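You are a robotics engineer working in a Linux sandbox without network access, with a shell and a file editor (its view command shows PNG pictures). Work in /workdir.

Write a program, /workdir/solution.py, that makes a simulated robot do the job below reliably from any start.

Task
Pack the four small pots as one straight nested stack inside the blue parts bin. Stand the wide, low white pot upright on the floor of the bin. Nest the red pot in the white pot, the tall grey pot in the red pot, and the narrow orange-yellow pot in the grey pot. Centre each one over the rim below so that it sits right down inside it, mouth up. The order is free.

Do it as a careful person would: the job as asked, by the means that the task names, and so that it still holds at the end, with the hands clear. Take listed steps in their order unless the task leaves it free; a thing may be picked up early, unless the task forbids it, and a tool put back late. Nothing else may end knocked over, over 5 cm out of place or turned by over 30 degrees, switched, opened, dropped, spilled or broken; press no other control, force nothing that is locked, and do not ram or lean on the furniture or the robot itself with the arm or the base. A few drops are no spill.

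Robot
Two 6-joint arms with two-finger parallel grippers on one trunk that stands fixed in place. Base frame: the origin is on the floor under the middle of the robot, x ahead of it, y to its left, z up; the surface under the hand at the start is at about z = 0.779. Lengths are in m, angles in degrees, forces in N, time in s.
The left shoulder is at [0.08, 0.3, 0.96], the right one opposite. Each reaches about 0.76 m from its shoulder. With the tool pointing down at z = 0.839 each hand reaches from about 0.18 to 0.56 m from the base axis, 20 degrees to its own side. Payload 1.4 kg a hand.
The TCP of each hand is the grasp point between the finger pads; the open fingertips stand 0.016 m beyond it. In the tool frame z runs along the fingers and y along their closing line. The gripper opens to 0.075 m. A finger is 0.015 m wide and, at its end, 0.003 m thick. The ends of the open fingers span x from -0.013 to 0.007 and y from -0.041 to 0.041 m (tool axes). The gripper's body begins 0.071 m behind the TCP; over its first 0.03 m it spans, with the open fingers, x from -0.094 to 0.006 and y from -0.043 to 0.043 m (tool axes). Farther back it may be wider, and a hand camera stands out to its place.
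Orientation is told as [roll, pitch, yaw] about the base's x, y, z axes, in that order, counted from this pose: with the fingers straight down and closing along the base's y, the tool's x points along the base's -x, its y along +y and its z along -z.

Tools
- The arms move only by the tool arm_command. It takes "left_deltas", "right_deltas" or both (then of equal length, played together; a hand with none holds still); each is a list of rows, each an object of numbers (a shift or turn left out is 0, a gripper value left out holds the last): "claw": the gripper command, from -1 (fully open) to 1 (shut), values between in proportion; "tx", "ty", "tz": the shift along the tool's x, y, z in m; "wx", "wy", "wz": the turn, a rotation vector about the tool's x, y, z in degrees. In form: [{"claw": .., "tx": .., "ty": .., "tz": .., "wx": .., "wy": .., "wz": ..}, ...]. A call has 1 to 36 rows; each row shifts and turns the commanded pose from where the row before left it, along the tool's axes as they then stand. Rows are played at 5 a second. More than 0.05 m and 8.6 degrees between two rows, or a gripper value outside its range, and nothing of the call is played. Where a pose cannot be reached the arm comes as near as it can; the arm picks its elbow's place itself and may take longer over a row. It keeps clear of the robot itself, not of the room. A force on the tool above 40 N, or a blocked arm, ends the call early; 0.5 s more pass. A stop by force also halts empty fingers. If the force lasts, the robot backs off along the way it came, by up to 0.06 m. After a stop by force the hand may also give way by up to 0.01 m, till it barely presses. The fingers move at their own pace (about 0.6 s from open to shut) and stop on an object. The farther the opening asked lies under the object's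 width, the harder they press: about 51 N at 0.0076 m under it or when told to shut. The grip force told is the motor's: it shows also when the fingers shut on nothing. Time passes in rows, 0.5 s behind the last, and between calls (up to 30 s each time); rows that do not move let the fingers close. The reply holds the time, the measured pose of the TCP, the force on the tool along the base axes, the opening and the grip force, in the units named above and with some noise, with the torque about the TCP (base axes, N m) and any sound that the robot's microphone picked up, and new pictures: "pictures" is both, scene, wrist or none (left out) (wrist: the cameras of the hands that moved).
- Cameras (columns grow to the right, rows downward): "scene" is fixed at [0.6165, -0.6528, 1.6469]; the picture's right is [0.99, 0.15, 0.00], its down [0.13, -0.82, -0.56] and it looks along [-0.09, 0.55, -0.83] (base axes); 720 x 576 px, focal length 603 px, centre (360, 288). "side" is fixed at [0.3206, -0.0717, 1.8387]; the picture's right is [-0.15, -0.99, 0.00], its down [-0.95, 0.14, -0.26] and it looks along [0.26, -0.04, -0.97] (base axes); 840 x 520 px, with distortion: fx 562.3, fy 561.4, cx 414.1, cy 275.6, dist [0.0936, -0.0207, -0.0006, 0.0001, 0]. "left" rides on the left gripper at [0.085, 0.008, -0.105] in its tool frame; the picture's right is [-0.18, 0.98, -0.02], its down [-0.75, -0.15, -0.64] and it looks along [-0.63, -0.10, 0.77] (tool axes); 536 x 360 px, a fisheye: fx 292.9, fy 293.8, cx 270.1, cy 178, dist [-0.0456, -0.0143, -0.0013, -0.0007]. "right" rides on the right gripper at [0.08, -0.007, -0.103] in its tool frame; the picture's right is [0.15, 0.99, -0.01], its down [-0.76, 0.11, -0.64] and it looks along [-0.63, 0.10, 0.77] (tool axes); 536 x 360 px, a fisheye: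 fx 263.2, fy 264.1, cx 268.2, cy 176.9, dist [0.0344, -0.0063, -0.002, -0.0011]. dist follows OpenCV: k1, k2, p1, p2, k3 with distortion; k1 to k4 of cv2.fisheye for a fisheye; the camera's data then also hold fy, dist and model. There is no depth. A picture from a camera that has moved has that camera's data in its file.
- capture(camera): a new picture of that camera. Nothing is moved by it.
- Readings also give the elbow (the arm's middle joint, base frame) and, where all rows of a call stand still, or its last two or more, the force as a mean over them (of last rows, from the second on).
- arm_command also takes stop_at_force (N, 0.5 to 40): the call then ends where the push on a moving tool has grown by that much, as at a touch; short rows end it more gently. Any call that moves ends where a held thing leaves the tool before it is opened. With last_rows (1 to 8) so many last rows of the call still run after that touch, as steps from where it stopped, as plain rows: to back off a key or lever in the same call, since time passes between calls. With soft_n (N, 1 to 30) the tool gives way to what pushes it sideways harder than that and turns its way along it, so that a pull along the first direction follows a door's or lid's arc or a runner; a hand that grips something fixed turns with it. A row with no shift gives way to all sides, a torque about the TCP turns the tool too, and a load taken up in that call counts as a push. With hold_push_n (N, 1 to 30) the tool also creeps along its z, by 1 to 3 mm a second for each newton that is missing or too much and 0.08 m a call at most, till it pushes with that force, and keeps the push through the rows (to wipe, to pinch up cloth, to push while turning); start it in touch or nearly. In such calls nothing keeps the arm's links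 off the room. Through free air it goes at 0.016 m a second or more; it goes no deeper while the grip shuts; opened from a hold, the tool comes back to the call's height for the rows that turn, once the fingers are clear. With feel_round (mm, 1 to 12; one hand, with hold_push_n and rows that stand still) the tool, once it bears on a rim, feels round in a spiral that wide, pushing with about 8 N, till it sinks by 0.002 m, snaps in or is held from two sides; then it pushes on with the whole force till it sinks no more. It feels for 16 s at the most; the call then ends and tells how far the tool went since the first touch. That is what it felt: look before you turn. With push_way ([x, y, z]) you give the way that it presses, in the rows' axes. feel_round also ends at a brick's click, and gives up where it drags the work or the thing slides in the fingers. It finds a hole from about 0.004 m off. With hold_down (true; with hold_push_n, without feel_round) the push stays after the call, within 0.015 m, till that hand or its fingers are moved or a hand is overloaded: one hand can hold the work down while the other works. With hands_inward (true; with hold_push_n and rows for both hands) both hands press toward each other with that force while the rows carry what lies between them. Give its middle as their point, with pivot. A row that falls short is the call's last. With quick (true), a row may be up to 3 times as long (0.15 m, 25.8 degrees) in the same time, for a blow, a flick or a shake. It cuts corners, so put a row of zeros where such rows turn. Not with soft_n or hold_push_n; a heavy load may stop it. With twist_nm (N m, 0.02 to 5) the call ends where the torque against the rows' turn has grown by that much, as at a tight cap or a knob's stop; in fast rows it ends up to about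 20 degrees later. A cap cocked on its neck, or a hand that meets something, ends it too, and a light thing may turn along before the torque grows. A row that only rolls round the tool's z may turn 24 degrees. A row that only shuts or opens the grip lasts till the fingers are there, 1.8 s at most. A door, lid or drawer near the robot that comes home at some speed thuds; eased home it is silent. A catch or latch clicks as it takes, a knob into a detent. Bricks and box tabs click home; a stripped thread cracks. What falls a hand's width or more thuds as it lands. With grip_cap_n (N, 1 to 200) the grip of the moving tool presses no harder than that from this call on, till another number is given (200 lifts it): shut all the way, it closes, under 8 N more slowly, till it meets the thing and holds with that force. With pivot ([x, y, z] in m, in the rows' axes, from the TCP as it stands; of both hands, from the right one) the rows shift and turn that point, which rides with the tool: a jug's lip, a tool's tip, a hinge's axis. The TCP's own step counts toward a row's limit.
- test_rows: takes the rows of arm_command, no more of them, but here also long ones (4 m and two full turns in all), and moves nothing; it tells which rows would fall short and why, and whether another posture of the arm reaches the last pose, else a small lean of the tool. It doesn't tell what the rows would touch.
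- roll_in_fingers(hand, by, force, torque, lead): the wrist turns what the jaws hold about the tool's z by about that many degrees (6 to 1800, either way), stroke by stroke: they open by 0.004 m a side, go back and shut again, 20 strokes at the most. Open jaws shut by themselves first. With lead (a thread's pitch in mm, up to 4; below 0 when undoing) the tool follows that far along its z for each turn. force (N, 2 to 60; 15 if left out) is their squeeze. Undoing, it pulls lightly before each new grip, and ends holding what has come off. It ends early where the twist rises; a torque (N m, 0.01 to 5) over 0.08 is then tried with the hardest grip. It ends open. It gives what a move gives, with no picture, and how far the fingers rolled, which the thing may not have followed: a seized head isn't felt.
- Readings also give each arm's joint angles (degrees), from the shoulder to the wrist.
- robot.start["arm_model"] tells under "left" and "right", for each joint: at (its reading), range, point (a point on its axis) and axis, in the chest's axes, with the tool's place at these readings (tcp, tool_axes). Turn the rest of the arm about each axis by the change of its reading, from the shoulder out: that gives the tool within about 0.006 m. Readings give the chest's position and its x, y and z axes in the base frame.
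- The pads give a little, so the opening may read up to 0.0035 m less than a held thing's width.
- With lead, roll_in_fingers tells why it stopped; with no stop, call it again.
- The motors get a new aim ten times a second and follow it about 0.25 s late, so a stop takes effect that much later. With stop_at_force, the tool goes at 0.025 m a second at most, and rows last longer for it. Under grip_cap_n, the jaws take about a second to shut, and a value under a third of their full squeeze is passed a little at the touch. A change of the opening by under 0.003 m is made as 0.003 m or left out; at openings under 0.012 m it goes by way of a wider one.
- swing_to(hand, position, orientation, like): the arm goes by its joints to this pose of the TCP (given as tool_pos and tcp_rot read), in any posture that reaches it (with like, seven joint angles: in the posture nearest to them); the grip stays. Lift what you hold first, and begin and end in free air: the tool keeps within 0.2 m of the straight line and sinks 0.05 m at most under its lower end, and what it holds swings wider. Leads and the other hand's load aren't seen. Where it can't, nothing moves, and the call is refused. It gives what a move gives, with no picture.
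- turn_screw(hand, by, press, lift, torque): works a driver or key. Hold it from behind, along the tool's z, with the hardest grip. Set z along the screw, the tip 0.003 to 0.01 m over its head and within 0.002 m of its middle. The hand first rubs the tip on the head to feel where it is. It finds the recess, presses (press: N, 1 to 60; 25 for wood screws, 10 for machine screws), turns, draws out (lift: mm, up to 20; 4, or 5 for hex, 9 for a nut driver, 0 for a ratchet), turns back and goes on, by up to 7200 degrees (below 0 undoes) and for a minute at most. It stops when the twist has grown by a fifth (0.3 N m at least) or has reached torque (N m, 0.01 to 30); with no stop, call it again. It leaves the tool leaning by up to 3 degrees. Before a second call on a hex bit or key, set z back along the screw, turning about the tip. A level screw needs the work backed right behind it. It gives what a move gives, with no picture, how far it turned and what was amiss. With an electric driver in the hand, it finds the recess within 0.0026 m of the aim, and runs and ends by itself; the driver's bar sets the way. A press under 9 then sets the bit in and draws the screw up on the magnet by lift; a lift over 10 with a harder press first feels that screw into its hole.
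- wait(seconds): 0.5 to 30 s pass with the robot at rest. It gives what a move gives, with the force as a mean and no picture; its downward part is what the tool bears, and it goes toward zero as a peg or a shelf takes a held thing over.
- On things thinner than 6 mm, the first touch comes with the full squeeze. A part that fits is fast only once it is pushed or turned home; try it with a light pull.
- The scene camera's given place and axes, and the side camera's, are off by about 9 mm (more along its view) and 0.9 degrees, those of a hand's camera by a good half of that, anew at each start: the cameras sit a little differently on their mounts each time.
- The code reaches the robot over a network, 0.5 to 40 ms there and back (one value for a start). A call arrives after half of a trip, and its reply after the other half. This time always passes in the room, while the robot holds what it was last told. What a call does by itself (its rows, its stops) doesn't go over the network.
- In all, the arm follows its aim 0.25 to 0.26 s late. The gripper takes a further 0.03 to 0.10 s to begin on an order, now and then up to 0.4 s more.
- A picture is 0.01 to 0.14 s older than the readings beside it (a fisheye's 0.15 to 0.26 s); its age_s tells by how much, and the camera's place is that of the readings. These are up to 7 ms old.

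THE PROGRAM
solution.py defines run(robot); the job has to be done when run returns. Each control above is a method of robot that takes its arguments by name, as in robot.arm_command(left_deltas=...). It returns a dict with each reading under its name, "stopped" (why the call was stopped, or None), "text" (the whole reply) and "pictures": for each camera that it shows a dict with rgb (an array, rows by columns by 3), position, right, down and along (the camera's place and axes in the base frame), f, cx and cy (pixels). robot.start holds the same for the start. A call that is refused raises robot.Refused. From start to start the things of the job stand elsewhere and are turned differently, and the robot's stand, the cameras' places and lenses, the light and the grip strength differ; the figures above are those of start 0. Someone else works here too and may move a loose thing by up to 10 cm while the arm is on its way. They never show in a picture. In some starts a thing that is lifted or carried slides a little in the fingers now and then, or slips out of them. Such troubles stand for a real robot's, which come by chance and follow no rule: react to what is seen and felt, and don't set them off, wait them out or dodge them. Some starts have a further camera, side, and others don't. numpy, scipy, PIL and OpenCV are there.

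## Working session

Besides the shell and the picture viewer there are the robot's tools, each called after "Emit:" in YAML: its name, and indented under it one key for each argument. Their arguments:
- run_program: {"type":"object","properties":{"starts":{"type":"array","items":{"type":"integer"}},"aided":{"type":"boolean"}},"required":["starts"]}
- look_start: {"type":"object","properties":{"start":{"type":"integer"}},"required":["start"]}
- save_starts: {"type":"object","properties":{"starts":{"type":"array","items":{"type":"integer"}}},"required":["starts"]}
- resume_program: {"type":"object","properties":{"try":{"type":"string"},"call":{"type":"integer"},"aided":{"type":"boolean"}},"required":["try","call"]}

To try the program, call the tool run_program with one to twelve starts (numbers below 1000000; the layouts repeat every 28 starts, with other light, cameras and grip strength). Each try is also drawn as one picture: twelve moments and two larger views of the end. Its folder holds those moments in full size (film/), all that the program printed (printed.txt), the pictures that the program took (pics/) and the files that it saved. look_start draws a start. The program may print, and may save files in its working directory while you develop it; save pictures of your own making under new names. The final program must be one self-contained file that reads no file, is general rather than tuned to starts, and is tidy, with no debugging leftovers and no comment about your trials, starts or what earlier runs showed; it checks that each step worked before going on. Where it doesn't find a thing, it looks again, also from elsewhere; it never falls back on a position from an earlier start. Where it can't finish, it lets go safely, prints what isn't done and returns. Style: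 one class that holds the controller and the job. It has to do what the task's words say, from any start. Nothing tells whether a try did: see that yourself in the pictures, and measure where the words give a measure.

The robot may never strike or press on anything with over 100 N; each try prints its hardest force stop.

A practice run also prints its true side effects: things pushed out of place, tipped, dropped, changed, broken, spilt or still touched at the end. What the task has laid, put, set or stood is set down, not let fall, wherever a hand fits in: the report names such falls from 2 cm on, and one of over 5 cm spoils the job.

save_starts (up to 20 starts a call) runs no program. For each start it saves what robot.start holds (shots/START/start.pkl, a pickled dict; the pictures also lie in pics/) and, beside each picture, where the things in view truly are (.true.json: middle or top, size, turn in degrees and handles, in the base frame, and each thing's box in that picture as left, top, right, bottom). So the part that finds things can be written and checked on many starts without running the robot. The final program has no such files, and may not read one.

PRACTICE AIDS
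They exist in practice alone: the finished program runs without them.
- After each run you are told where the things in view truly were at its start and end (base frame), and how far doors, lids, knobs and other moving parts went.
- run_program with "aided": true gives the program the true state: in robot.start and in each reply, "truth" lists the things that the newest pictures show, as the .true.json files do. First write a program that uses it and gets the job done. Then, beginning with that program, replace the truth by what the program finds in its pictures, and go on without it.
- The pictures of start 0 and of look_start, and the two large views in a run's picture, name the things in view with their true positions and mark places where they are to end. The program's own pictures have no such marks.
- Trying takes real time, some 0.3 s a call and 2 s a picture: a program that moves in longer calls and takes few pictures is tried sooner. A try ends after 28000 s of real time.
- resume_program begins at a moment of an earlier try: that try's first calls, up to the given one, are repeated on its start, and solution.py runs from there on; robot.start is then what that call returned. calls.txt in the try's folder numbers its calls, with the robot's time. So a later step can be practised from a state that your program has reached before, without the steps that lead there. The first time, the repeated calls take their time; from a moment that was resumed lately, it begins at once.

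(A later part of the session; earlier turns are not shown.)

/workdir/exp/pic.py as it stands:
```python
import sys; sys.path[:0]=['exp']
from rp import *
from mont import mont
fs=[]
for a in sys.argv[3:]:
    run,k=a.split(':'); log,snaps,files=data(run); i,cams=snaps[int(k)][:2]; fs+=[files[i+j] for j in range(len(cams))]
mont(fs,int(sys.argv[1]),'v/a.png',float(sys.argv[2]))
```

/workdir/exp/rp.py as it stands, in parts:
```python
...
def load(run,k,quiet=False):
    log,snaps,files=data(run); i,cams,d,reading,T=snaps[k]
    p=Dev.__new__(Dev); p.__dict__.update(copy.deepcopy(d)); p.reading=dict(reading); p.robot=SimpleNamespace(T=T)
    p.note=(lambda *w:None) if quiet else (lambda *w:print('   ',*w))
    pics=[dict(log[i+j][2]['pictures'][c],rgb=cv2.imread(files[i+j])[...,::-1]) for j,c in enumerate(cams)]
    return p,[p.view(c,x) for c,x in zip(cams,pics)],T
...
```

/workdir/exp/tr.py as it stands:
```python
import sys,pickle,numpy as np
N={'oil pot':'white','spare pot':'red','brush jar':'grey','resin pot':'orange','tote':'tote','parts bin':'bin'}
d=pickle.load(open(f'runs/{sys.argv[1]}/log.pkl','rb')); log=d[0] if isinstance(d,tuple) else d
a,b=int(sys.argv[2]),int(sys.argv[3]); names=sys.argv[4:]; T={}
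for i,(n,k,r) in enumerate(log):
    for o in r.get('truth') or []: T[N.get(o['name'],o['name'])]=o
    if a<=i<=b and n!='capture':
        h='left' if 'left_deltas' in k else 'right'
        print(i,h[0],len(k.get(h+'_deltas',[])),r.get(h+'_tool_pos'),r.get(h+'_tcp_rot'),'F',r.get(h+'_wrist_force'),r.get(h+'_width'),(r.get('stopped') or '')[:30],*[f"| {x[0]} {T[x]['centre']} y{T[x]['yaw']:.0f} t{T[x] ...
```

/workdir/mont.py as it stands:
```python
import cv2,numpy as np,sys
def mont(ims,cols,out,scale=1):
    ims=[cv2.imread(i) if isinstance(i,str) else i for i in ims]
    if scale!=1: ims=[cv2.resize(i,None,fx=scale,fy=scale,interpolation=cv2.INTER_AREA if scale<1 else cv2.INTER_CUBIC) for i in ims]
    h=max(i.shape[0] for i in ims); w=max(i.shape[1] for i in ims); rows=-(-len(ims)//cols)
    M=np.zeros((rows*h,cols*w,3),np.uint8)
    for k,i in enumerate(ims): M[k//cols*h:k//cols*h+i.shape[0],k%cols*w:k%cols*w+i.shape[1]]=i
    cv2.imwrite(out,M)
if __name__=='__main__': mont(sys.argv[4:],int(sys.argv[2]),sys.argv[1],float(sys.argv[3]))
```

View /workdir/v/a.png

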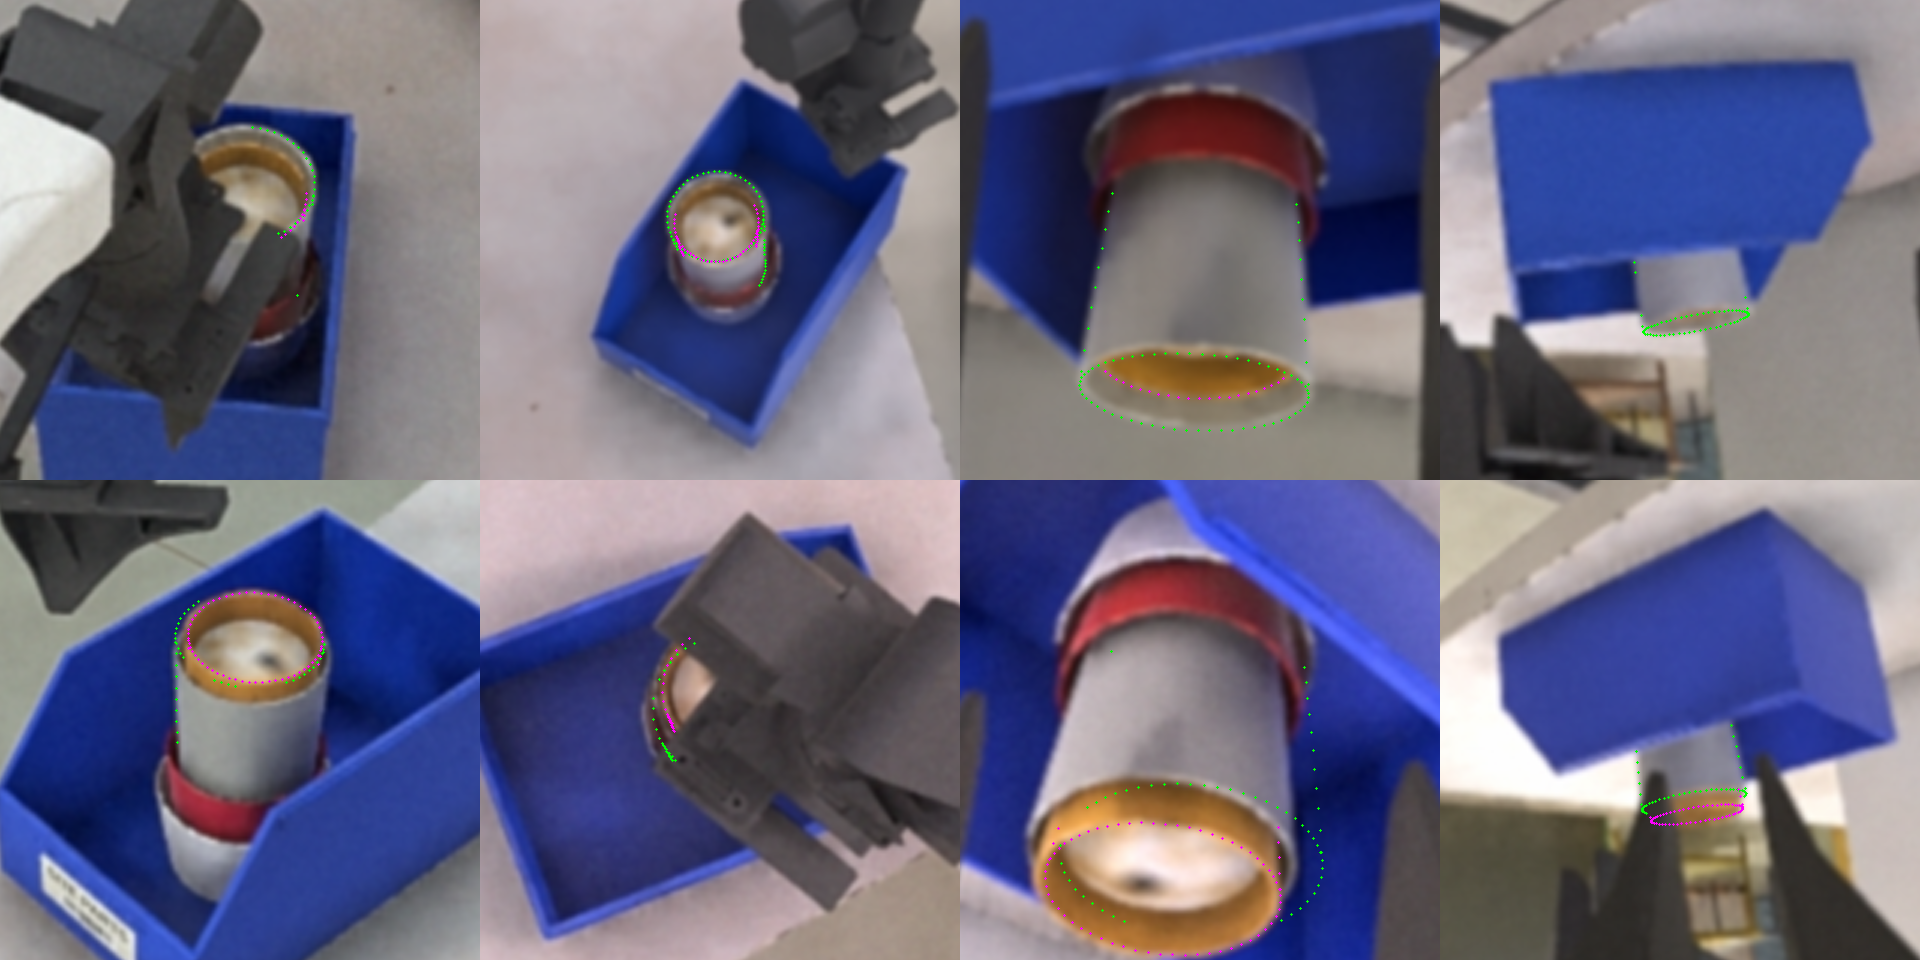

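```bash
cd /workdir && export OMP_NUM_THREADS=1 && python3 exp/tr.py 012_start17 40 66 white bin | cut -c1-230; grep -E "^#(4[4-9]|5[0-9]|6[0-4]) " runs/012_start17/log.txt | grep -v " fit " | cut -c1-220; echo; python3 exp/tr.py 012_start19 201 236 orange grey | cut -c1-230; grep -E "^#(20[1-9]|21[0-9]|22[0-9]|23[0-4]) " runs/012_start19/log.txt | grep -v " fit " | cut -c1-220
```

```text
40 l 6 [0.32, -0.2018, 1.0181] [8.4, -45.2, -114.5] F [-2.9, 6.3, 5.1] 0.0047  | w [0.359, -0.218, 0.981] y-63 t1 | b [0.379, -0.236, 0.84] y-143 t0
41 l 6 [0.3215, -0.2041, 1.0138] [8.6, -45.5, -114.7] F [-3.7, 11.5, 5.4] 0.0047  | w [0.362, -0.22, 0.978] y-63 t2 | b [0.379, -0.236, 0.84] y-143 t0
45 l 6 [0.3254, -0.2079, 1.0114] [13.3, -46.6, -118.4] F [1.3, 3.4, 8.4] 0.0047  | w [0.367, -0.225, 0.977] y-64 t4 | b [0.379, -0.236, 0.84] y-143 t0
46 l 6 [0.3251, -0.2073, 1.0092] [12.5, -45.9, -118.2] F [-5.4, 12.6, 6.1] 0.0047  | w [0.366, -0.225, 0.975] y-64 t3 | b [0.379, -0.236, 0.84] y-143 t0
47 l 6 [0.3238, -0.2094, 1.0035] [11.7, -46.0, -117.7] F [-4.3, 11.9, 8.4] 0.0047  | w [0.365, -0.227, 0.969] y-64 t3 | b [0.379, -0.236, 0.84] y-143 t0
48 l 6 [0.3216, -0.2117, 0.9959] [11.0, -46.7, -117.6] F [-2.6, 11.9, 10.5] 0.0047  | w [0.362, -0.23, 0.962] y-65 t4 | b [0.379, -0.236, 0.84] y-143 t0
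49 l 6 [0.3208, -0.2137, 0.9882] [11.1, -47.3, -117.9] F [-1.9, 9.1, 12.5] 0.0047  | w [0.362, -0.232, 0.955] y-65 t4 | b [0.379, -0.236, 0.84] y-143 t0
50 l 6 [0.3358, -0.1874, 0.8853] [4.0, -34.9, -108.4] F [1.0, 0.3, -1.8] 0.0047  | w [0.379, -0.193, 0.844] y-60 t10 | b [0.379, -0.236, 0.84] y-143 t0
51 l 7 [0.338, -0.1957, 0.8484] [10.1, -39.2, -112.9] F [3.4, -3.6, 3.5] 0.0048  | w [0.383, -0.204, 0.813] y-61 t5 | b [0.379, -0.235, 0.84] y-144 t0
55 l 6 [0.3386, -0.2038, 0.85] [5.2, -40.0, -109.6] F [-3.6, 5.3, 0.3] 0.0048  | w [0.381, -0.213, 0.812] y-61 t4 | b [0.379, -0.236, 0.84] y-144 t0
56 l 6 [0.3341, -0.2018, 0.8525] [3.9, -39.8, -109.2] F [2.2, -2.7, -2.5] 0.0048  | w [0.377, -0.21, 0.812] y-61 t4 | b [0.379, -0.236, 0.84] y-144 t0
57 l 5 [0.3373, -0.2121, 0.8477] [7.8, -42.9, -112.5] F [3.9, -5.2, 2.3] 0.0047  | w [0.381, -0.223, 0.81] y-62 t1 | b [0.379, -0.236, 0.84] y-144 t0
58 l 4 [0.3361, -0.2116, 0.8478] [7.2, -43.1, -112.3] F [3.7, -4.5, 2.9] 0.0047  | w [0.38, -0.223, 0.81] y-62 t1 | b [0.379, -0.236, 0.84] y-144 t0
59 l 2 [0.3306, -0.2038, 0.842] [4.5, -41.8, -110.5] F [1.9, -1.1, 0.3] 0.0159  | w [0.374, -0.218, 0.809] y-64 t0 | b [0.379, -0.236, 0.84] y-144 t0
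60 l 6 [0.3248, -0.1949, 0.8531] [0.6, -39.6, -107.9] F [-0.4, 1.7, -3.0] 0.0157  | w [0.365, -0.208, 0.809] y-65 t0 | b [0.379, -0.236, 0.84] y-144 t0
61 l 5 [0.3267, -0.1976, 0.859] [1.9, -40.1, -108.6] F [3.1, -4.1, -1.4] 0.0157  | w [0.365, -0.208, 0.809] y-65 t0 | b [0.379, -0.236, 0.84] y-144 t0
62 l 5 [0.3292, -0.1979, 0.861] [2.5, -40.2, -109.1] F [-1.1, 1.5, -1.7] 0.0157  | w [0.365, -0.208, 0.809] y-65 t0 | b [0.379, -0.236, 0.84] y-144 t0
63 l 34 [0.1786, 0.12, 1.0138] [1.6, -40.0, -55.9] F [1.4, -1.9, 0.9] 0.0157  | w [0.365, -0.208, 0.809] y-65 t0 | b [0.379, -0.236, 0.84] y-144 t0
64 r 8 [0.313, -0.2344, 0.9796] [1.0, -8.4, 16.4] F [-2.2, -1.1, -2.2] 0.0746  | w [0.365, -0.208, 0.809] y-65 t0 | b [0.379, -0.236, 0.84] y-144 t0
#44   chk bin le+ sc+ si+ err [ 2.1  1.  -1.2] tilt 0.0/0
#44   chk white le+ sc+ si+ err [ 3.1 -0.  -0.6] tilt 2.0/2
#44 settle [  6.3  -0.3 -37.4]
#45 settle [  0.2   6.9 -38. ]
#46 settle [  1.1   5.7 -35.5]
#46 settle [   1.1    5.7 -135.5]
#47 settle [   3.     7.8 -129.4]
#48 settle [   6.1   11.  -121.6]
#49 settle [   7.2   14.  -114.1]
#50 settle [ -8.1 -29.6  -8.5]
#51 settle [-13.4 -14.1  25.6]
#51 LOOK 7 ('left', 'scene', 'side') watch stand
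#54   chk bin le+ sc+ si+ err [ 2.2 -0.  -1.2] tilt 0.0/0
#54   chk white le+ sc+ si+ err [ 1.7  0.4 -1.2] tilt 6.1/5
#54 settle [-16.4 -18.3  27.6]
#55 settle [-12.8 -10.6  28.5]
#56 settle [ -7.1 -12.5  26.5]
#56 settle [ -7.1 -12.5  -3.5]
#57 settle [-11.6   2.9  -0.9]
#58 settle [-9.8  2.8 -0.8]
#58 TELL down white est [-1.7 11.6  3.9] true [ 1. 13.  2.] tilt 1 0 rel 10.0 bin [0.379, -0.236, 0.84] F [3.7, -4.5, 2.9] w 0.0047 q [-56.  53.  65.  29.  30.  44.]
#59 settle [ 0.  0. 30.]
#60 settle [ 6.3 -8.9 18.3]
#61 settle [ 4.3 -6.  12.4]
#62 settle [ 1.9 -5.7 10.3]
#64 LOOK 8 ('scene', 'side', 'right', 'left') inspect step

201 r 13 [0.2593, -0.2173, 1.012] [-0.1, -40.6, 22.8] F [2.3, 0.1, 2.0] 0.0745  | o [0.537, -0.097, 0.886] y-3 t2 | g [0.537, -0.097, 0.861] y157 t1
202 r 15 [0.5334, -0.0952, 0.9883] [3.0, -35.3, 12.3] F [-6.0, -3.3, -2.2] 0.0745  | o [0.537, -0.097, 0.886] y-3 t2 | g [0.537, -0.097, 0.861] y157 t1
206 r 5 [0.536, -0.1008, 0.9664] [2.7, -35.7, 11.6] F [-2.4, -1.5, -1.9] 0.0745  | o [0.537, -0.097, 0.886] y-3 t2 | g [0.537, -0.097, 0.861] y157 t1
208 r 4 [0.5353, -0.1034, 0.966] [2.5, -35.6, 11.2] F [5.5, 2.8, 1.7] 0.0745  | o [0.537, -0.097, 0.886] y-3 t2 | g [0.537, -0.097, 0.861] y157 t1
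209 r 6 [0.5378, -0.1017, 0.9444] [2.9, -37.0, 11.0] F [5.5, 2.8, 2.0] 0.0745  | o [0.539, -0.096, 0.885] y-3 t3 | g [0.539, -0.096, 0.86] y156 t2
210 r 4 [0.5361, -0.1024, 0.9436] [2.9, -36.4, 11.2] F [-2.7, -0.1, 0.9] 0.0745  | o [0.538, -0.097, 0.885] y-3 t2 | g [0.538, -0.097, 0.86] y156 t2
211 r 4 [0.536, -0.1027, 0.9432] [2.8, -36.3, 11.3] F [-2.3, -1.1, 0.4] 0.0745  | o [0.538, -0.097, 0.885] y-3 t2 | g [0.538, -0.097, 0.86] y156 t2
212 r 4 [0.5356, -0.1026, 0.9428] [2.8, -36.1, 11.0] F [0.9, 0.7, 2.8] 0.0745  | o [0.538, -0.097, 0.885] y-3 t2 | g [0.538, -0.097, 0.86] y156 t2
213 r 4 [0.5363, -0.1023, 0.9421] [3.1, -36.2, 11.0] F [0.3, 0.9, 3.6] 0.0745  | o [0.539, -0.096, 0.885] y-3 t3 | g [0.538, -0.096, 0.86] y156 t2
214 r 4 [0.5363, -0.1022, 0.9416] [3.1, -36.2, 11.1] F [-2.7, -0.5, 2.2] 0.0745  | o [0.539, -0.096, 0.884] y-3 t3 | g [0.538, -0.096, 0.859] y156 t2
215 r 2 [0.5346, -0.1072, 0.9368] [1.8, -35.4, 11.5] F [-3.1, -1.6, 0.2] 0.0043  | o [0.531, -0.08, 0.885] y0 t3 | g [0.531, -0.08, 0.859] y159 t2
216 r 2 [0.5342, -0.1079, 0.9367] [1.6, -35.3, 11.8] F [-0.3, 0.3, 0.6] 0.0749  | o [0.532, -0.081, 0.884] y0 t3 | g [0.531, -0.081, 0.859] y159 t2
217 r 4 [0.5304, -0.1097, 0.9269] [1.3, -34.0, 12.0] F [-1.7, -1.3, 1.2] 0.0749  | o [0.532, -0.081, 0.884] y0 t3 | g [0.531, -0.081, 0.859] y159 t2
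218 r 4 [0.533, -0.1086, 0.9313] [1.5, -34.9, 11.8] F [-0.7, 0.7, -0.5] 0.0749  | o [0.532, -0.081, 0.884] y0 t3 | g [0.531, -0.081, 0.859] y159 t2
219 r 4 [0.5347, -0.1079, 0.9338] [1.6, -35.3, 11.8] F [0.4, -0.2, -1.4] 0.0749  | o [0.532, -0.081, 0.884] y0 t3 | g [0.531, -0.081, 0.859] y159 t2
220 r 2 [0.5348, -0.1082, 0.9343] [1.4, -35.3, 12.0] F [-1.4, 0.6, 0.1] 0.0047  | o [0.531, -0.077, 0.888] y3 t5 | g [0.53, -0.074, 0.863] y159 t5
221 r 2 [0.5348, -0.1075, 0.9352] [1.6, -35.3, 12.0] F [-0.1, -0.6, -2.0] 0.0749  | o [0.53, -0.067, 0.882] y4 t2 | g [0.53, -0.068, 0.859] y159 t2
222 r 4 [0.5347, -0.1082, 0.9324] [1.5, -35.3, 12.0] F [0.7, -0.2, 1.9] 0.0749  | o [0.53, -0.067, 0.882] y4 t2 | g [0.53, -0.068, 0.859] y159 t2
223 r 2 [0.5348, -0.1081, 0.9323] [1.5, -35.3, 12.0] F [-0.3, 0.5, 0.3] 0.0061  | o [0.529, -0.076, 0.884] y11 t3 | g [0.528, -0.075, 0.862] y165 t4
224 r 2 [0.5347, -0.1079, 0.9324] [1.6, -35.3, 12.0] F [0.4, 0.5, 0.0] 0.0749  | o [0.528, -0.069, 0.877] y12 t2 | g [0.528, -0.069, 0.859] y164 t2
225 r 4 [0.5334, -0.1087, 0.9282] [1.5, -35.0, 12.0] F [-0.6, 1.2, 0.9] 0.0749  | o [0.528, -0.069, 0.877] y12 t2 | g [0.528, -0.069, 0.859] y164 t2
226 r 4 [0.5354, -0.1077, 0.9305] [1.6, -35.4, 12.0] F [-3.5, -1.1, -0.2] 0.0749  | o [0.528, -0.069, 0.877] y12 t2 | g [0.528, -0.069, 0.859] y164 t2
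227 r 2 [0.5364, -0.1058, 0.9311] [2.2, -35.7, 11.9] F [-1.3, -0.2, 0.1] 0.0061  | o [0.53, -0.075, 0.879] y15 t2 | g [0.529, -0.074, 0.861] y166 t2
228 r 2 [0.5366, -0.1068, 0.9311] [2.0, -35.7, 11.9] F [-0.8, -1.3, -0.4] 0.0749  | o [0.528, -0.071, 0.865] y20 t2 | g [0.528, -0.071, 0.86] y166 t2
229 r 4 [0.5353, -0.1071, 0.9256] [1.9, -35.3, 12.0] F [0.6, 0.0, 1.8] 0.0749  | o [0.528, -0.071, 0.865] y20 t2 | g [0.528, -0.071, 0.86] y166 t2
230 r 4 [0.538, -0.107, 0.9297] [2.0, -35.8, 11.8] F [-1.3, -0.3, -0.3] 0.0749  | o [0.528, -0.071, 0.865] y20 t2 | g [0.528, -0.071, 0.86] y166 t2
231 r 4 [0.5362, -0.1069, 0.9265] [1.9, -35.5, 11.9] F [3.6, 1.2, -0.1] 0.0749  | o [0.528, -0.071, 0.865] y20 t2 | g [0.528, -0.071, 0.86] y166 t2
232 r 4 [0.5366, -0.1069, 0.9276] [1.8, -35.6, 12.2] F [3.4, 0.6, -0.2] 0.0749  | o [0.528, -0.071, 0.865] y20 t2 | g [0.528, -0.071, 0.86] y166 t2
233 r 2 [0.5363, -0.1064, 0.9279] [2.1, -35.5, 12.1] F [-0.9, 0.6, 1.4] 0.0022  | o [0.533, -0.074, 0.866] y15 t3 | g [0.532, -0.074, 0.86] y161 t3
234 r 2 [0.5357, -0.1065, 0.9276] [2.0, -35.4, 12.2] F [-0.1, 0.2, -1.3] 0.0749  | o [0.531, -0.074, 0.865] y15 t2 | g [0.531, -0.074, 0.86] y161 t2
235 r 8 [0.5335, -0.1077, 0.9763] [1.9, -35.0, 12.3] F [-2.6, -0.9, -1.4] 0.0749  | o [0.531, -0.074, 0.865] y15 t2 | g [0.531, -0.074, 0.86] y161 t2
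236 r 7 [0.4596, -0.1313, 0.9651] [-0.2, -9.6, 19.7] F [-5.4, -1.7, -2.5] 0.0749  | o [0.531, -0.074, 0.865] y15 t2 | g [0.531, -0.074, 0.86] y161 t2
#201 plan orange right TURN tilt 37 bare 0.0051 total 1.0
#202 LOOK 32 ('right', 'scene', 'side') approach pick
#205   chk bin ri+ sc+ si+ err [-1.4 -1.9  0.9] tilt 0.0/0
#205   chk grey ri+ sc+ si. err [-4.1 -3.9  2. ] tilt 1.6/1
#205 settle [  2.1  -5.2 -22.1]
#206 settle [-0.1  0.1 -0.3]
#206 LOOK 33 ('right',) approach pick
#207   chk bin ri+ err [-1.2 -2.6  0.9] tilt 0.0/0
#207   chk grey ri+ err [-4.7 -6.2  2.1] tilt 1.6/1
#207 settle [-1.  -2.6  0.5]
#208 settle [-0.2 -0.2  0.7]
#208 settle [ -0.9   0.2 -25.2]
#209 settle [-3.  -1.8 -3.8]
#210 settle [-1.2 -1.2 -3.1]
#211 settle [-1.1 -0.9 -2.7]
#212 settle [-0.6 -1.1 -2.4]
#213 settle [-1.2 -1.5 -1.8]
#214 settle [-1.1 -1.7 -1.3]
#215 TELL band orange est [ 6.  -2.9 37.9] true [ 0.  0. 41.] tilt 3 2 rel -15.0 grey [0.531, -0.08, 0.859] F [-3.1, -1.6, 0.2] w 0.0043 q [23. 32. 78. 35.  5.  9.]
#216 settle [ 0.  0. -3.]
#217 settle [3.9 1.7 6.7]
#218 settle [1.3 0.6 2.3]
#219 settle [-0.3 -0.2 -0.2]
#220 TELL band orange est [ 6.  -2.9 37.9] true [ 1. -3. 40.] tilt 5 5 rel -12.0 grey [0.53, -0.074, 0.863] F [-1.4, 0.6, 0.1] w 0.0047 q [23. 32. 78. 35.  5.  9.]
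#221 settle [ 0.  0. -3.]
#222 settle [ 0.2  0.6 -0.2]
#223 TELL band orange est [ 6.  -2.9 37.9] true [ 1. -1. 37.] tilt 3 4 rel -10.0 grey [0.528, -0.075, 0.862] F [-0.3, 0.5, 0.3] w 0.0061 q [23. 32. 79. 34.  5.  9.]
#224 settle [ 0.  0. -3.]
#225 settle [1.4 0.8 1.2]
#226 settle [-0.7 -0.3 -1.2]
#227 TELL band orange est [ 6.  -2.9 37.9] true [ 1. -1. 33.] tilt 2 2 rel -7.0 grey [0.529, -0.074, 0.861] F [-1.3, -0.2, 0.1] w 0.0061 q [23. 32. 79. 33.  4.  9.]
#228 settle [ 0.  0. -3.]
#229 settle [1.4 0.3 2.5]
#230 settle [-1.3  0.2 -1.6]
#231 settle [0.5 0.  1.5]
#232 settle [ 0.1 -0.   0.4]
#233 SETBACK the fingers missed the orange pot
#234 settle [ 0.  0. 50.]
```

```bash
cd /workdir && export OMP_NUM_THREADS=1 && python3 exp/tr.py 012_start14 10 24 white | cut -c1-200; grep -E "^#(1[0-9]|2[0-3]) " runs/012_start14/log.txt | grep -v " fit " | cut -c1-220 | tail -22;  python3 exp/tr.py 012_start14 96 130 white bin | cut -c1-230; grep -E "^#(9[6-9]|10[0-9]|11[0-9]) " runs/012_start14/log.txt | grep -v " fit " | cut -c1-220 | tail -32
```

```text
11 l 27 [0.7635, 0.0856, 0.8705] [68.3, 2.0, -137.2] F [-1.2, 0.4, 3.1] 0.0371  | w [0.793, 0.059, 0.796] y107 t0
15 l 5 [0.761, 0.0858, 0.862] [72.0, 5.0, -137.9] F [4.2, -0.7, 1.2] 0.0371  | w [0.796, 0.059, 0.796] y106 t0
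16 l 4 [0.762, 0.0875, 0.8626] [71.5, 4.7, -137.5] F [-1.7, 0.0, 1.7] 0.0371  | w [0.796, 0.06, 0.796] y106 t0
18 l 5 [0.7611, 0.0877, 0.8612] [71.9, 5.0, -137.9] F [5.9, -2.8, 1.0] 0.0367  | w [0.796, 0.06, 0.796] y106 t0
19 l 5 [0.7629, 0.0926, 0.8619] [71.2, 4.6, -137.4] F [-2.9, 0.1, 2.8] 0.0367  | w [0.797, 0.065, 0.796] y106 t0
20 l 6 [0.7656, 0.0927, 0.861] [72.5, 5.5, -137.1] F [-4.6, 0.0, 4.7] 0.0367  | w [0.801, 0.065, 0.796] y106 t0
21 l 6 [0.767, 0.0926, 0.8604] [72.6, 5.5, -137.1] F [-5.1, 1.2, 5.6] 0.0367  | w [0.802, 0.065, 0.796] y106 t0
22 l 2 [0.767, 0.0926, 0.8604] [72.6, 5.5, -137.1] F [-4.5, 1.2, 6.0] 0.0367  | w [0.802, 0.065, 0.796] y106 t0
23 l 9 [0.763, 0.0982, 0.868] [67.6, 2.0, -136.7] F [1.0, -1.0, -3.5] 0.0371  | w [0.794, 0.07, 0.796] y107 t0
24 l 7 [0.7628, 0.0942, 0.8746] [68.4, 2.7, -137.3] F [6.1, -0.9, -2.2] 0.0371  | w [0.794, 0.07, 0.796] y107 t0
#10   chk grey sc+ si+ le+ ri+ err [ 2.9 -4.2  2.7] tilt 0.0/0
#10 find white [0.8   0.054 0.774] 1.6557988549668323 0.5341336332578595
#10   chk white sc+ si+ le+ ri. err [ 4.1 -4.8  2.2] tilt 0.0/0
#10 edge 5.050394632865874 -42.5 0.32530349739542175 deepest 0.35461556831268143
#10 spot [ 0.    -0.667  0.   ] 18.313718740270325
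#10 plan white left final tilt 67tip side -1 gcost 7.2 pick 9.8 total 12.8 direct 12.8
#11 LOOK 1 ('left', 'scene', 'side') approach pick
#14   chk white le+ sc+ si+ err [-1.2 -2.2  3. ] tilt 0.0/0
#14 settle [ -4.1   4.6 -19.8]
#15 settle [ -1.9   4.7 -10.5]
#16 settle [ -2.5   3.  -11.1]
#16 LOOK 2 ('left',) approach pick
#17   chk white le+ err [-4.2  0.2  2.9] tilt 0.0/0
#17 settle [ -2.5   6.6 -11.9]
#18 settle [ -1.5   6.4 -10.4]
#19 settle [ -2.9   1.5 -11.1]
#19 settle [ -2.9   1.5 -37.1]
#20 settle [ -5.6   1.4 -35.9]
#21 settle [ -6.8   1.5 -35.2]
#21 SETBACK the fingers did not get round the white pot
#22 settle [ 0.  0. 50.]
#23 settle [ 5.7 -5.8 41.8]
97 l 29 [0.7645, 0.1084, 0.8246] [68.5, -0.8, -141.1] F [-8.5, 0.9, 2.9] 0.0429  | w [0.804, 0.07, 0.796] y102 t0 | b [0.584, -0.01, 0.829] y-102 t0
101 l 6 [0.7669, 0.1067, 0.8216] [71.7, 1.4, -141.7] F [-4.0, -0.1, 2.9] 0.0433  | w [0.805, 0.069, 0.796] y102 t0 | b [0.584, -0.01, 0.829] y-102 t0
102 l 6 [0.7687, 0.1082, 0.8251] [71.4, 0.3, -141.2] F [-2.5, 0.0, -0.6] 0.0429  | w [0.805, 0.069, 0.796] y102 t0 | b [0.584, -0.01, 0.829] y-102 t0
104 l 6 [0.7696, 0.1027, 0.8315] [72.1, 0.7, -141.4] F [1.3, -0.5, -0.8] 0.0429  | w [0.805, 0.069, 0.796] y102 t0 | b [0.584, -0.01, 0.829] y-102 t0
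105 l 5 [0.768, 0.1066, 0.825] [71.5, 0.7, -141.3] F [5.9, -1.1, -1.7] 0.0429  | w [0.805, 0.069, 0.796] y102 t0 | b [0.584, -0.01, 0.829] y-102 t0
106 l 6 [0.7718, 0.1027, 0.8212] [74.9, 3.3, -141.9] F [-8.9, 1.4, 4.6] 0.0433  | w [0.807, 0.068, 0.796] y102 t0 | b [0.584, -0.01, 0.829] y-102 t0
107 l 4 [0.7726, 0.1034, 0.8208] [74.7, 3.2, -141.6] F [-6.7, 0.4, 4.3] 0.0433  | w [0.808, 0.068, 0.796] y102 t0 | b [0.584, -0.01, 0.829] y-102 t0
108 l 2 [0.7708, 0.1042, 0.81] [73.8, 2.6, -141.6] F [-4.6, 0.3, 3.3] 0.0027  | w [0.809, 0.074, 0.816] y88 t67 | b [0.584, -0.01, 0.829] y-102 t0
109 l 5 [0.7667, 0.1053, 0.8147] [71.6, 0.8, -141.4] F [7.0, -1.4, -2.2] 0.0027  | w [0.807, 0.075, 0.816] y95 t63 | b [0.584, -0.01, 0.829] y-102 t0
110 l 5 [0.7683, 0.1049, 0.8188] [71.8, 0.6, -141.3] F [0.6, 0.3, -0.7] 0.0027  | w [0.809, 0.075, 0.818] y97 t61 | b [0.584, -0.01, 0.829] y-102 t0
111 l 4 [0.7675, 0.1052, 0.817] [71.7, 0.9, -141.4] F [13.9, -2.3, -4.1] 0.0027  | w [0.809, 0.075, 0.816] y96 t61 | b [0.584, -0.01, 0.829] y-102 t0
115 l 22 [0.5223, 0.0251, 0.9814] [17.0, -5.7, -135.3] F [3.4, -1.5, -1.2] 0.0027  | w [0.555, 0.004, 0.938] y116 t5 | b [0.582, -0.011, 0.829] y-101 t0
116 l 14 [0.3769, -0.1079, 0.8521] [5.5, -7.1, -149.8] F [4.7, -4.4, 0.9] 0.0027  | w [0.41, -0.123, 0.806] y101 t7 | b [0.582, -0.011, 0.829] y-101 t0
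117 l 6 [0.38, -0.1005, 0.8502] [3.9, -7.2, -149.4] F [-2.4, 3.0, -0.6] 0.0027  | w [0.411, -0.116, 0.804] y102 t7 | b [0.582, -0.011, 0.829] y-101 t0
118 l 6 [0.3859, -0.1076, 0.8497] [5.8, -6.6, -149.7] F [-4.3, 6.3, -1.3] 0.0023  | w [0.419, -0.124, 0.804] y102 t5 | b [0.582, -0.011, 0.829] y-101 t0
119 l 5 [0.3843, -0.1041, 0.8461] [4.6, -6.4, -149.7] F [-2.0, 3.3, 0.2] 0.0023  | w [0.417, -0.119, 0.8] y103 t6 | b [0.582, -0.011, 0.829] y-101 t0
123 l 6 [0.3747, -0.1116, 0.8521] [7.3, -5.9, -150.3] F [2.8, -2.3, -1.8] 0.0023  | w [0.41, -0.127, 0.806] y103 t4 | b [0.582, -0.011, 0.829] y-101 t0
124 l 5 [0.3836, -0.1134, 0.8449] [7.8, -5.7, -150.1] F [-1.3, 2.0, -0.3] 0.0023  | w [0.417, -0.13, 0.8] y103 t4 | b [0.582, -0.011, 0.829] y-101 t0
125 l 5 [0.3841, -0.116, 0.8372] [9.2, -5.3, -150.3] F [2.5, -2.3, 5.8] 0.0023  | w [0.42, -0.133, 0.796] y103 t0 | b [0.582, -0.011, 0.829] y-101 t0
126 l 5 [0.3893, -0.1219, 0.8378] [10.6, -5.2, -150.5] F [1.8, -2.5, 5.7] 0.0023  | w [0.425, -0.14, 0.796] y103 t0 | b [0.582, -0.011, 0.829] y-101 t0
127 l 2 [0.3897, -0.1226, 0.8355] [10.9, -5.4, -150.5] F [-0.8, 0.0, 3.0] 0.0164  | w [0.425, -0.14, 0.796] y103 t0 | b [0.582, -0.011, 0.829] y-101 t0
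128 l 6 [0.385, -0.1149, 0.8605] [9.0, -5.6, -150.3] F [-0.2, 0.0, -2.0] 0.0164  | w [0.422, -0.138, 0.796] y103 t0 | b [0.582, -0.011, 0.829] y-101 t0
129 l 4 [0.3883, -0.1212, 0.8556] [10.1, -5.6, -150.5] F [-4.0, 5.7, -0.3] 0.0164  | w [0.422, -0.138, 0.796] y103 t0 | b [0.582, -0.011, 0.829] y-101 t0
130 l 19 [0.1809, 0.1277, 1.0101] [0.1, -39.1, -54.9] F [1.8, 0.1, 0.6] 0.0164  | w [0.422, -0.138, 0.796] y103 t0 | b [0.582, -0.011, 0.829] y-101 t0
#96   chk grey sc+ si+ le+ ri+ err [-3.2  0.6  3.8] tilt 0.0/0
#96   chk white sc+ si+ le. ri. err [-5.1  0.   4.3] tilt 0.0/0
#96 edge 5.08615422868628 -42.0 0.31887669709811745 deepest 0.3558629303039528
#96 spot [ 0.    -0.667  0.   ] 27.192104932369045
#96 plan white left final tilt 72tip side -1 gcost 8.0 pick 19.0 total 21.7 direct 21.7
#97 LOOK 13 ('left', 'scene', 'side') approach pick
#100   chk white le+ sc+ si+ err [-4.9  0.   4. ] tilt 0.0/0
#100 settle [11.5 -2.7 22.8]
#101 settle [ 7.6 -1.  26. ]
#102 settle [ 5.9 -2.7 22.3]
#102 LOOK 14 ('left',) approach pick
#103   chk white le+ err [-4.6 -0.2  4. ] tilt 0.0/0
#103 settle [ 7.5 -4.1 23.4]
#104 settle [ 6.1  1.4 17. ]
#105 settle [ 7.8 -2.6 23.2]
#105 settle [ 7.8 -2.6 -2.8]
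#106 settle [2.7 1.3 1.2]
#107 settle [2.  0.5 1.4]
#108 settle [ 0.  0. 18.]
#109 settle [ 4.6 -1.3 12.8]
#110 settle [ 3.  -0.9  8.7]
#111 settle [ 3.7 -1.3 10.4]
#111 LOOK 15 ('left', 'scene', 'side') watch pick
#114   chk bin le. sc+ si+ err [-4.7  0.4  3.8] tilt 0.0/0
#114   chk white le+ sc+ si+ err [-5.7  2.9  6.1] tilt 61.8/61
#114 TELL lifted white est [224.2  87.7  21.7] true [225.  85.  19.] tilt 61 0 rel -18.0 bin [0.584, -0.01, 0.829] F [13.9, -2.3, -4.1] w 0.0027 q [-10.  82.  44. -12.  39. 106.]
#115 SETBACK the left hand fell short
#116 settle [ 25.  -18.7  10.5]
#117 settle [ 22.9 -27.5  13. ]
#118 settle [ 15.4 -19.   12.7]
#119 settle [ 17.5 -23.6  16.8]
#119 LOOK 16 ('left', 'scene', 'side') watch stand
```

```bash
cd /workdir && export OMP_NUM_THREADS=1 && cat > exp/mv.py <<'E'
import sys,pickle,numpy as np
np.set_printoptions(precision=1,suppress=True,linewidth=220)
D=180/np.pi
for i,h,path,aims,q,st in pickle.load(open(f'runs/{sys.argv[1]}/moves.pkl','rb')):
    if int(sys.argv[2])<=i<=int(sys.argv[3]): print(i,h[0],'goal',path[-1]*D,'step',(path[-1]-path[0])*D,'lead',(aims[-1]-path[-1])*D,'miss',(path[-1]-q)*D,st[-3:-1])
E
python3 exp/mv.py 012_start14 11 24; python3 exp/mv.py 012_start14 97 126; python3 exp/mv.py 012_start17 38 62; python3 exp/pic.py 3 0.8 012_start17:6 012_start14:1
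```

```text
11 l goal [-13.   73.5  47.4  -5.5  30.6 105.7] step [ 16.1 112.5 -82.8 -55.   31.  106.1] lead [ 0.2  0.6  0.5 -0.4  0.2  0.3] miss [ 0.2  0.5 -0.7  0.2 -0.  -0. ] ['pick', 'approach']
15 l goal [-12.8  73.5  53.9 -14.   30.9 106.5] step [ 0.4  0.5  5.7 -8.3  0.3  0.7] lead [ 0.2  0.7  0.5 -0.4  0.2  0.3] miss [ 0.2  0.1  0.3  1.8 -0.6 -0.2] ['approach', 'settle']
16 l goal [-12.8  73.7  53.2 -13.4  30.9 106.5] step [ 0.2  0.3 -0.3  2.4 -0.6 -0.2] lead [ 0.2  0.7 -0.5  0.3 -0.2 -0.2] miss [ 0.1  0.4  0.2  1.3 -0.2 -0.1] ['approach', 'settle']
18 l goal [-12.5  73.6  53.3 -13.2  31.2 106.7] step [0.5 0.3 0.4 1.5 0.1 0.1] lead [ 0.2  0.7  0.5  0.4 -0.   0. ] miss [ 0.4  0.2 -0.3  2.5 -0.4 -0.1] ['approach', 'settle']
19 l goal [-12.5  73.7  53.1 -13.   31.2 106.7] step [ 0.4  0.3 -0.4  2.7 -0.4 -0.1] lead [ 0.2  0.7 -0.5  0.5 -0.2 -0.2] miss [ 0.   0.4  0.3  1.  -0.2 -0.1] ['approach', 'settle']
20 l goal [-12.5  76.   52.2 -14.3  31.2 106.7] step [ 0.   2.7 -0.6 -0.3 -0.2 -0.1] lead [ 0.2  0.7 -0.4 -0.4 -0.3 -0.3] miss [-0.   1.6 -0.2  1.9 -0.  -0.1] ['approach', 'settle']
21 l goal [-12.5  76.2  52.  -14.3  31.2 106.7] step [ 0.   1.8 -0.4  2.  -0.  -0.1] lead [ 0.2  0.8 -0.4  0.6 -0.3 -0.3] miss [-0.   1.3  0.4  1.8 -0.1 -0. ] ['approach', 'settle']
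23 l goal [-12.4  68.9  51.9 -10.4  31.3 106.7] step [ 0.  -6.   0.3  5.7  0.   0. ] lead [ 0.2 -0.9 -0.4  0.7 -0.3 -0.3] miss [-0.3 -3.1  1.9 -4.7  0.4  0.3] ['break_off', 'settle']
24 l goal [-12.4  69.   51.5 -10.1  31.3 106.7] step [-0.3 -3.   1.5 -4.4  0.4  0.3] lead [-0.2 -1.   0.3 -0.6  0.2  0.2] miss [-0.  -2.5  1.2 -3.7  0.1 -0. ] ['break_off', 'settle']
97 l goal [ -9.9  76.4  46.5 -12.9  38.6 106.6] step [ 17.8 105.  -70.  -71.7  34.9 105.3] lead [ 0.4  1.4 -0.6 -0.9  0.3  0.1] miss [-0.2 -3.3  2.5 -6.9  0.4 -0.6] ['pick', 'approach']
101 l goal [ -9.6  80.4  44.4 -15.5  39.1 106. ] step [ 0.1  0.7  0.3 -9.5  0.8 -1.2] lead [ 0.3  1.3 -0.5 -0.9  0.3 -0.1] miss [ 0.  -1.1 -0.2 -3.2 -0.  -1. ] ['approach', 'settle']
102 l goal [ -9.7  80.3  44.6 -15.5  39.  106.1] step [-0.  -1.2 -0.1 -3.2 -0.1 -0.9] lead [ 0.3 -1.2 -0.4 -0.9  0.1 -0.2] miss [-0.1 -1.   0.9 -4.7  0.1  0. ] ['approach', 'settle']
104 l goal [ -9.8  80.9  43.6 -15.5  39.  105.9] step [-0.2 -0.5 -0.1 -4.7  0.1 -0.2] lead [-0.2 -1.3 -0.5 -0.9  0.2 -0.2] miss [ 0.2 -0.4  0.5 -4.3  0.2  0.1] ['approach', 'settle']
105 l goal [ -9.8  80.9  43.7 -15.5  39.  106. ] step [ 0.2 -0.4  0.5 -4.3  0.2  0.2] lead [ 0.3 -1.3  0.5 -0.9  0.3  0.1] miss [-0.1 -0.4 -0.5 -4.1  0.1 -0.4] ['approach', 'settle']
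106 l goal [ -9.8  85.1  41.  -17.   38.9 106. ] step [-0.1  3.9 -3.2 -5.6  0.1 -0.3] lead [ 0.   1.3 -0.4 -0.9  0.3 -0.2] miss [ 0.   0.6 -1.2  0.1 -0.5 -0.2] ['approach', 'settle']
107 l goal [ -9.8  85.1  41.1 -16.9  38.9 106.1] step [ 0.   0.5 -1.1  0.2 -0.6 -0.1] lead [ 0.1  1.4 -0.5  0.8 -0.3 -0.2] miss [ 0.   0.5 -0.8 -0.2 -0.2 -0.1] ['approach', 'settle']
109 l goal [ -9.8  82.4  43.6 -15.   39.1 106.3] step [ 0.  -3.1  2.2  0.9  0.   0. ] lead [ 0.  -1.4  0.6  0.9 -0.4 -0.5] miss [ 0.  -0.1 -0.4 -2.4  0.3 -0. ] ['pick', 'settle']
110 l goal [ -9.8  82.4  43.7 -15.   39.1 106.4] step [ 0.  -0.1 -0.3 -2.3  0.3  0.1] lead [ 0.1 -1.4 -0.6 -0.8  0.3 -0.3] miss [ 0.  -0.1  0.4 -2.9  0.3  0.4] ['pick', 'settle']
111 l goal [ -9.8  82.4  43.7 -14.9  39.  106.4] step [ 0.  -0.1  0.5 -2.9  0.3  0.4] lead [ 0.1 -1.4  0.5 -0.9  0.3  0.2] miss [ 0.  -0.1 -0.  -2.5  0.3  0.1] ['pick', 'settle']
116 l goal [-53.9  60.2  41.1  69.9   6.8  95.5] step [-21.4   6.8  13.7 -13.8  -2.2  -5.3] lead [-0.4  1.4  0.5 -0.9 -0.3 -0.2] miss [ 0.7  3.8 -8.7  1.  -0.7  0.9] ['break_off', 'stand']
117 l goal [-53.9  60.2  41.1  69.9   6.9  95.5] step [ 0.7  3.8 -8.6  0.9 -0.7  0.9] lead [ 0.3  1.4 -0.4  0.8 -0.4  0.1] miss [-0.1  2.9 -7.1 -1.2 -0.7  0.4] ['bring', 'settle']
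118 l goal [-53.8  60.2  41.2  69.9   6.9  95.5] step [-0.1  2.8 -7.1 -1.2 -0.7  0.4] lead [ 0.2  1.4 -0.5 -0.7 -0.4  0.2] miss [ 0.   2.4 -6.5  0.5 -0.3  0.3] ['bring', 'settle']
119 l goal [-53.8  60.2  41.2  69.9   6.9  95.5] step [ 0.   2.4 -6.5  0.5 -0.3  0.3] lead [ 0.2  1.4 -0.6  0.7 -0.4  0.2] miss [ 0.   1.9 -6.3 -0.3  0.   0.2] ['bring', 'settle']
123 l goal [-55.   55.7  49.6  64.1   6.3  94.5] step [-1.1 -2.6  2.1 -6.1 -0.5 -0.8] lead [-0.3 -1.4  0.7 -0.7 -0.4 -0.2] miss [ 0.4  1.5 -4.6 -0.7 -0.2  0.3] ['bring', 'settle']
124 l goal [-54.9  55.9  49.3  64.2   6.3  94.6] step [ 0.5  1.8 -5.  -0.5 -0.2  0.4] lead [ 0.3  1.3 -0.6 -0.7 -0.5  0.2] miss [-0.2  0.  -3.5  0.2 -0.1 -0. ] ['bring', 'settle']
125 l goal [-54.8  56.6  53.8  59.1   6.3  94.6] step [-0.1  0.7  1.  -4.9 -0.1  0. ] lead [-0.   1.3  0.7 -0.7 -0.5  0.2] miss [ 0.1  1.5 -2.5 -0.8  0.2  0.1] ['bring', 'settle']
126 l goal [-54.7  56.7  53.6  59.2   6.3  94.7] step [ 0.2  1.6 -2.7 -0.7  0.2  0.2] lead [ 0.2  1.4 -0.6 -0.8  0.2  0.2] miss [ 0.   1.  -1.6  0.2  0.1  0. ] ['bring', 'settle']
39 l goal [-56.8  47.2  46.9  50.9  28.9  43.6] step [-28.7   5.6 -38.9  41.8  29.3  37.6] lead [-0.2 -0.7  0.4 -0.3  0.3  0.3] miss [ 0.4  4.1  1.5 -1.8 -3.9 -0.7] ['transfer', 'stand']
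40 l goal [-56.8  50.8  34.9  59.7  29.   43.9] step [  0.4   7.7 -10.5   7.   -3.8  -0.4] lead [ 0.2  0.6 -0.5  0.4 -0.3 -0.3] miss [-0.2  2.4  0.5 -2.  -2.1 -0.4] ['bring', 'settle']
41 l goal [-56.7  50.4  36.4  58.7  29.1  44. ] step [-0.2  2.   2.  -3.  -2.1 -0.3] lead [-0.1  0.7  0.4 -0.3 -0.4 -0.3] miss [-0.2  2.   0.8 -1.5 -2.3 -0.3] ['bring', 'settle']
45 l goal [-56.7  47.2  43.8  54.   29.5  45.2] step [-0.3 -1.2  8.1 -6.2 -1.9  0.9] lead [-0.2 -0.8  0.5 -0.4 -0.5  0.3] miss [-0.2  2.8 -1.   1.9 -1.5  0.2] ['bring', 'settle']
46 l goal [-56.8  47.5  43.1  54.5  29.4  45.1] step [-0.2  3.1 -1.7  2.4 -1.6  0.1] lead [-0.2  0.7 -0.4  0.3 -0.6  0.4] miss [-0.2  1.7  0.8  0.1 -1.6 -0.5] ['bring', 'settle']
47 l goal [-56.8  47.3  44.1  53.8  29.3  45.1] step [-0.2  1.5  1.7 -0.6 -1.6 -0.5] lead [-0.2  0.8  0.3 -0.3 -0.6 -0.3] miss [-0.1  1.1  1.2  0.1 -1.9 -0.2] ['bring', 'settle']
48 l goal [-56.8  46.8  46.4  52.   29.3  45.1] step [-0.1  0.6  3.5 -1.7 -1.9 -0.2] lead [-0.2  0.9  0.4 -0.3 -0.6 -0.4] miss [-0.   0.9  1.1  0.5 -2.8  0.1] ['bring', 'settle']
49 l goal [-56.8  46.3  49.   49.8  29.2  45.1] step [-0.   0.4  3.7 -1.6 -2.9  0.1] lead [-0.2  1.   0.5 -0.3 -0.6 -0.1] miss [ 0.   1.   0.7  1.3 -3.4  0.2] ['bring', 'settle']
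50 l goal [-56.8  46.   51.3  47.9  29.2  45.1] step [ 0.   0.6  3.  -0.7 -3.4  0.2] lead [-0.2  1.   0.6 -0.2 -0.6  0.3] miss [-0.3 -6.1 -2.5  0.2  5.2  0.1] ['bring', 'settle']
51 l goal [-56.8  47.2  69.   29.1  29.1  45.1] step [ -0.3  -4.9  15.2 -18.6   5.1   0.1] lead [-0.2 -0.9  0.5 -0.2  0.5  0.2] miss [-0.2 -2.3 -0.5  0.7  4.2 -0.3] ['bring', 'settle']
55 l goal [-56.4  50.8  60.8  35.8  31.1  43.9] step [ 0.1  1.3 -8.6  7.5  6.2 -1.5] lead [-0.1  1.  -0.4  0.1  0.6 -0.3] miss [-0.3 -2.8 -0.3  1.3  3.7 -0. ] ['bring', 'settle']
56 l goal [-56.3  50.9  60.8  35.9  31.1  44. ] step [-0.2 -2.7 -0.3  1.4  3.7  0.1] lead [-0.2 -0.9 -0.4  0.2  0.6 -0.1] miss [-0.1 -2.5  0.2 -0.3  3.1 -0. ] ['bring', 'settle']
57 l goal [-56.3  52.5  64.7  30.4  31.1  44. ] step [-0.1 -0.9  4.1 -5.7  3.1  0. ] lead [-0.2 -1.   0.4 -0.2  0.6 -0. ] miss [-0.1 -0.3  0.1  1.8  2.  -0.1] ['bring', 'settle']
58 l goal [-56.3  52.6  64.6  30.5  31.   44.1] step [-0.  -0.3  0.   1.9  2.  -0. ] lead [-0.3 -1.   0.5  0.1  0.6 -0.1] miss [-0.1 -0.3  0.   1.6  1.5 -0. ] ['bring', 'settle']
60 l goal [-56.2  51.1  61.3  36.3  29.6  44.1] step [ 0.  -1.7 -3.8  5.5 -0.   0. ] lead [-0.3 -1.1 -0.4  0.2  1.4 -0.1] miss [-0.  -1.7  0.  -2.  -0.   0. ] ['release', 'settle']
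61 l goal [-56.2  51.1  61.3  36.4  29.6  44.2] step [ 0.  -1.6 -0.  -2.  -0.   0.1] lead [-0.3 -1.2 -0.3 -0.1  1.1  0.1] miss [ 0.1 -1.1  0.2 -1.5  0.3  0.2] ['release', 'settle']
62 l goal [-56.2  51.1  61.3  36.4  29.6  44.2] step [ 0.1 -1.1  0.1 -1.5  0.2  0.2] lead [-0.1 -1.2  0.2 -0.2  0.7  0.3] miss [-0.1 -1.   0.3 -1.4  0.3 -0.2] ['release', 'settle']
```

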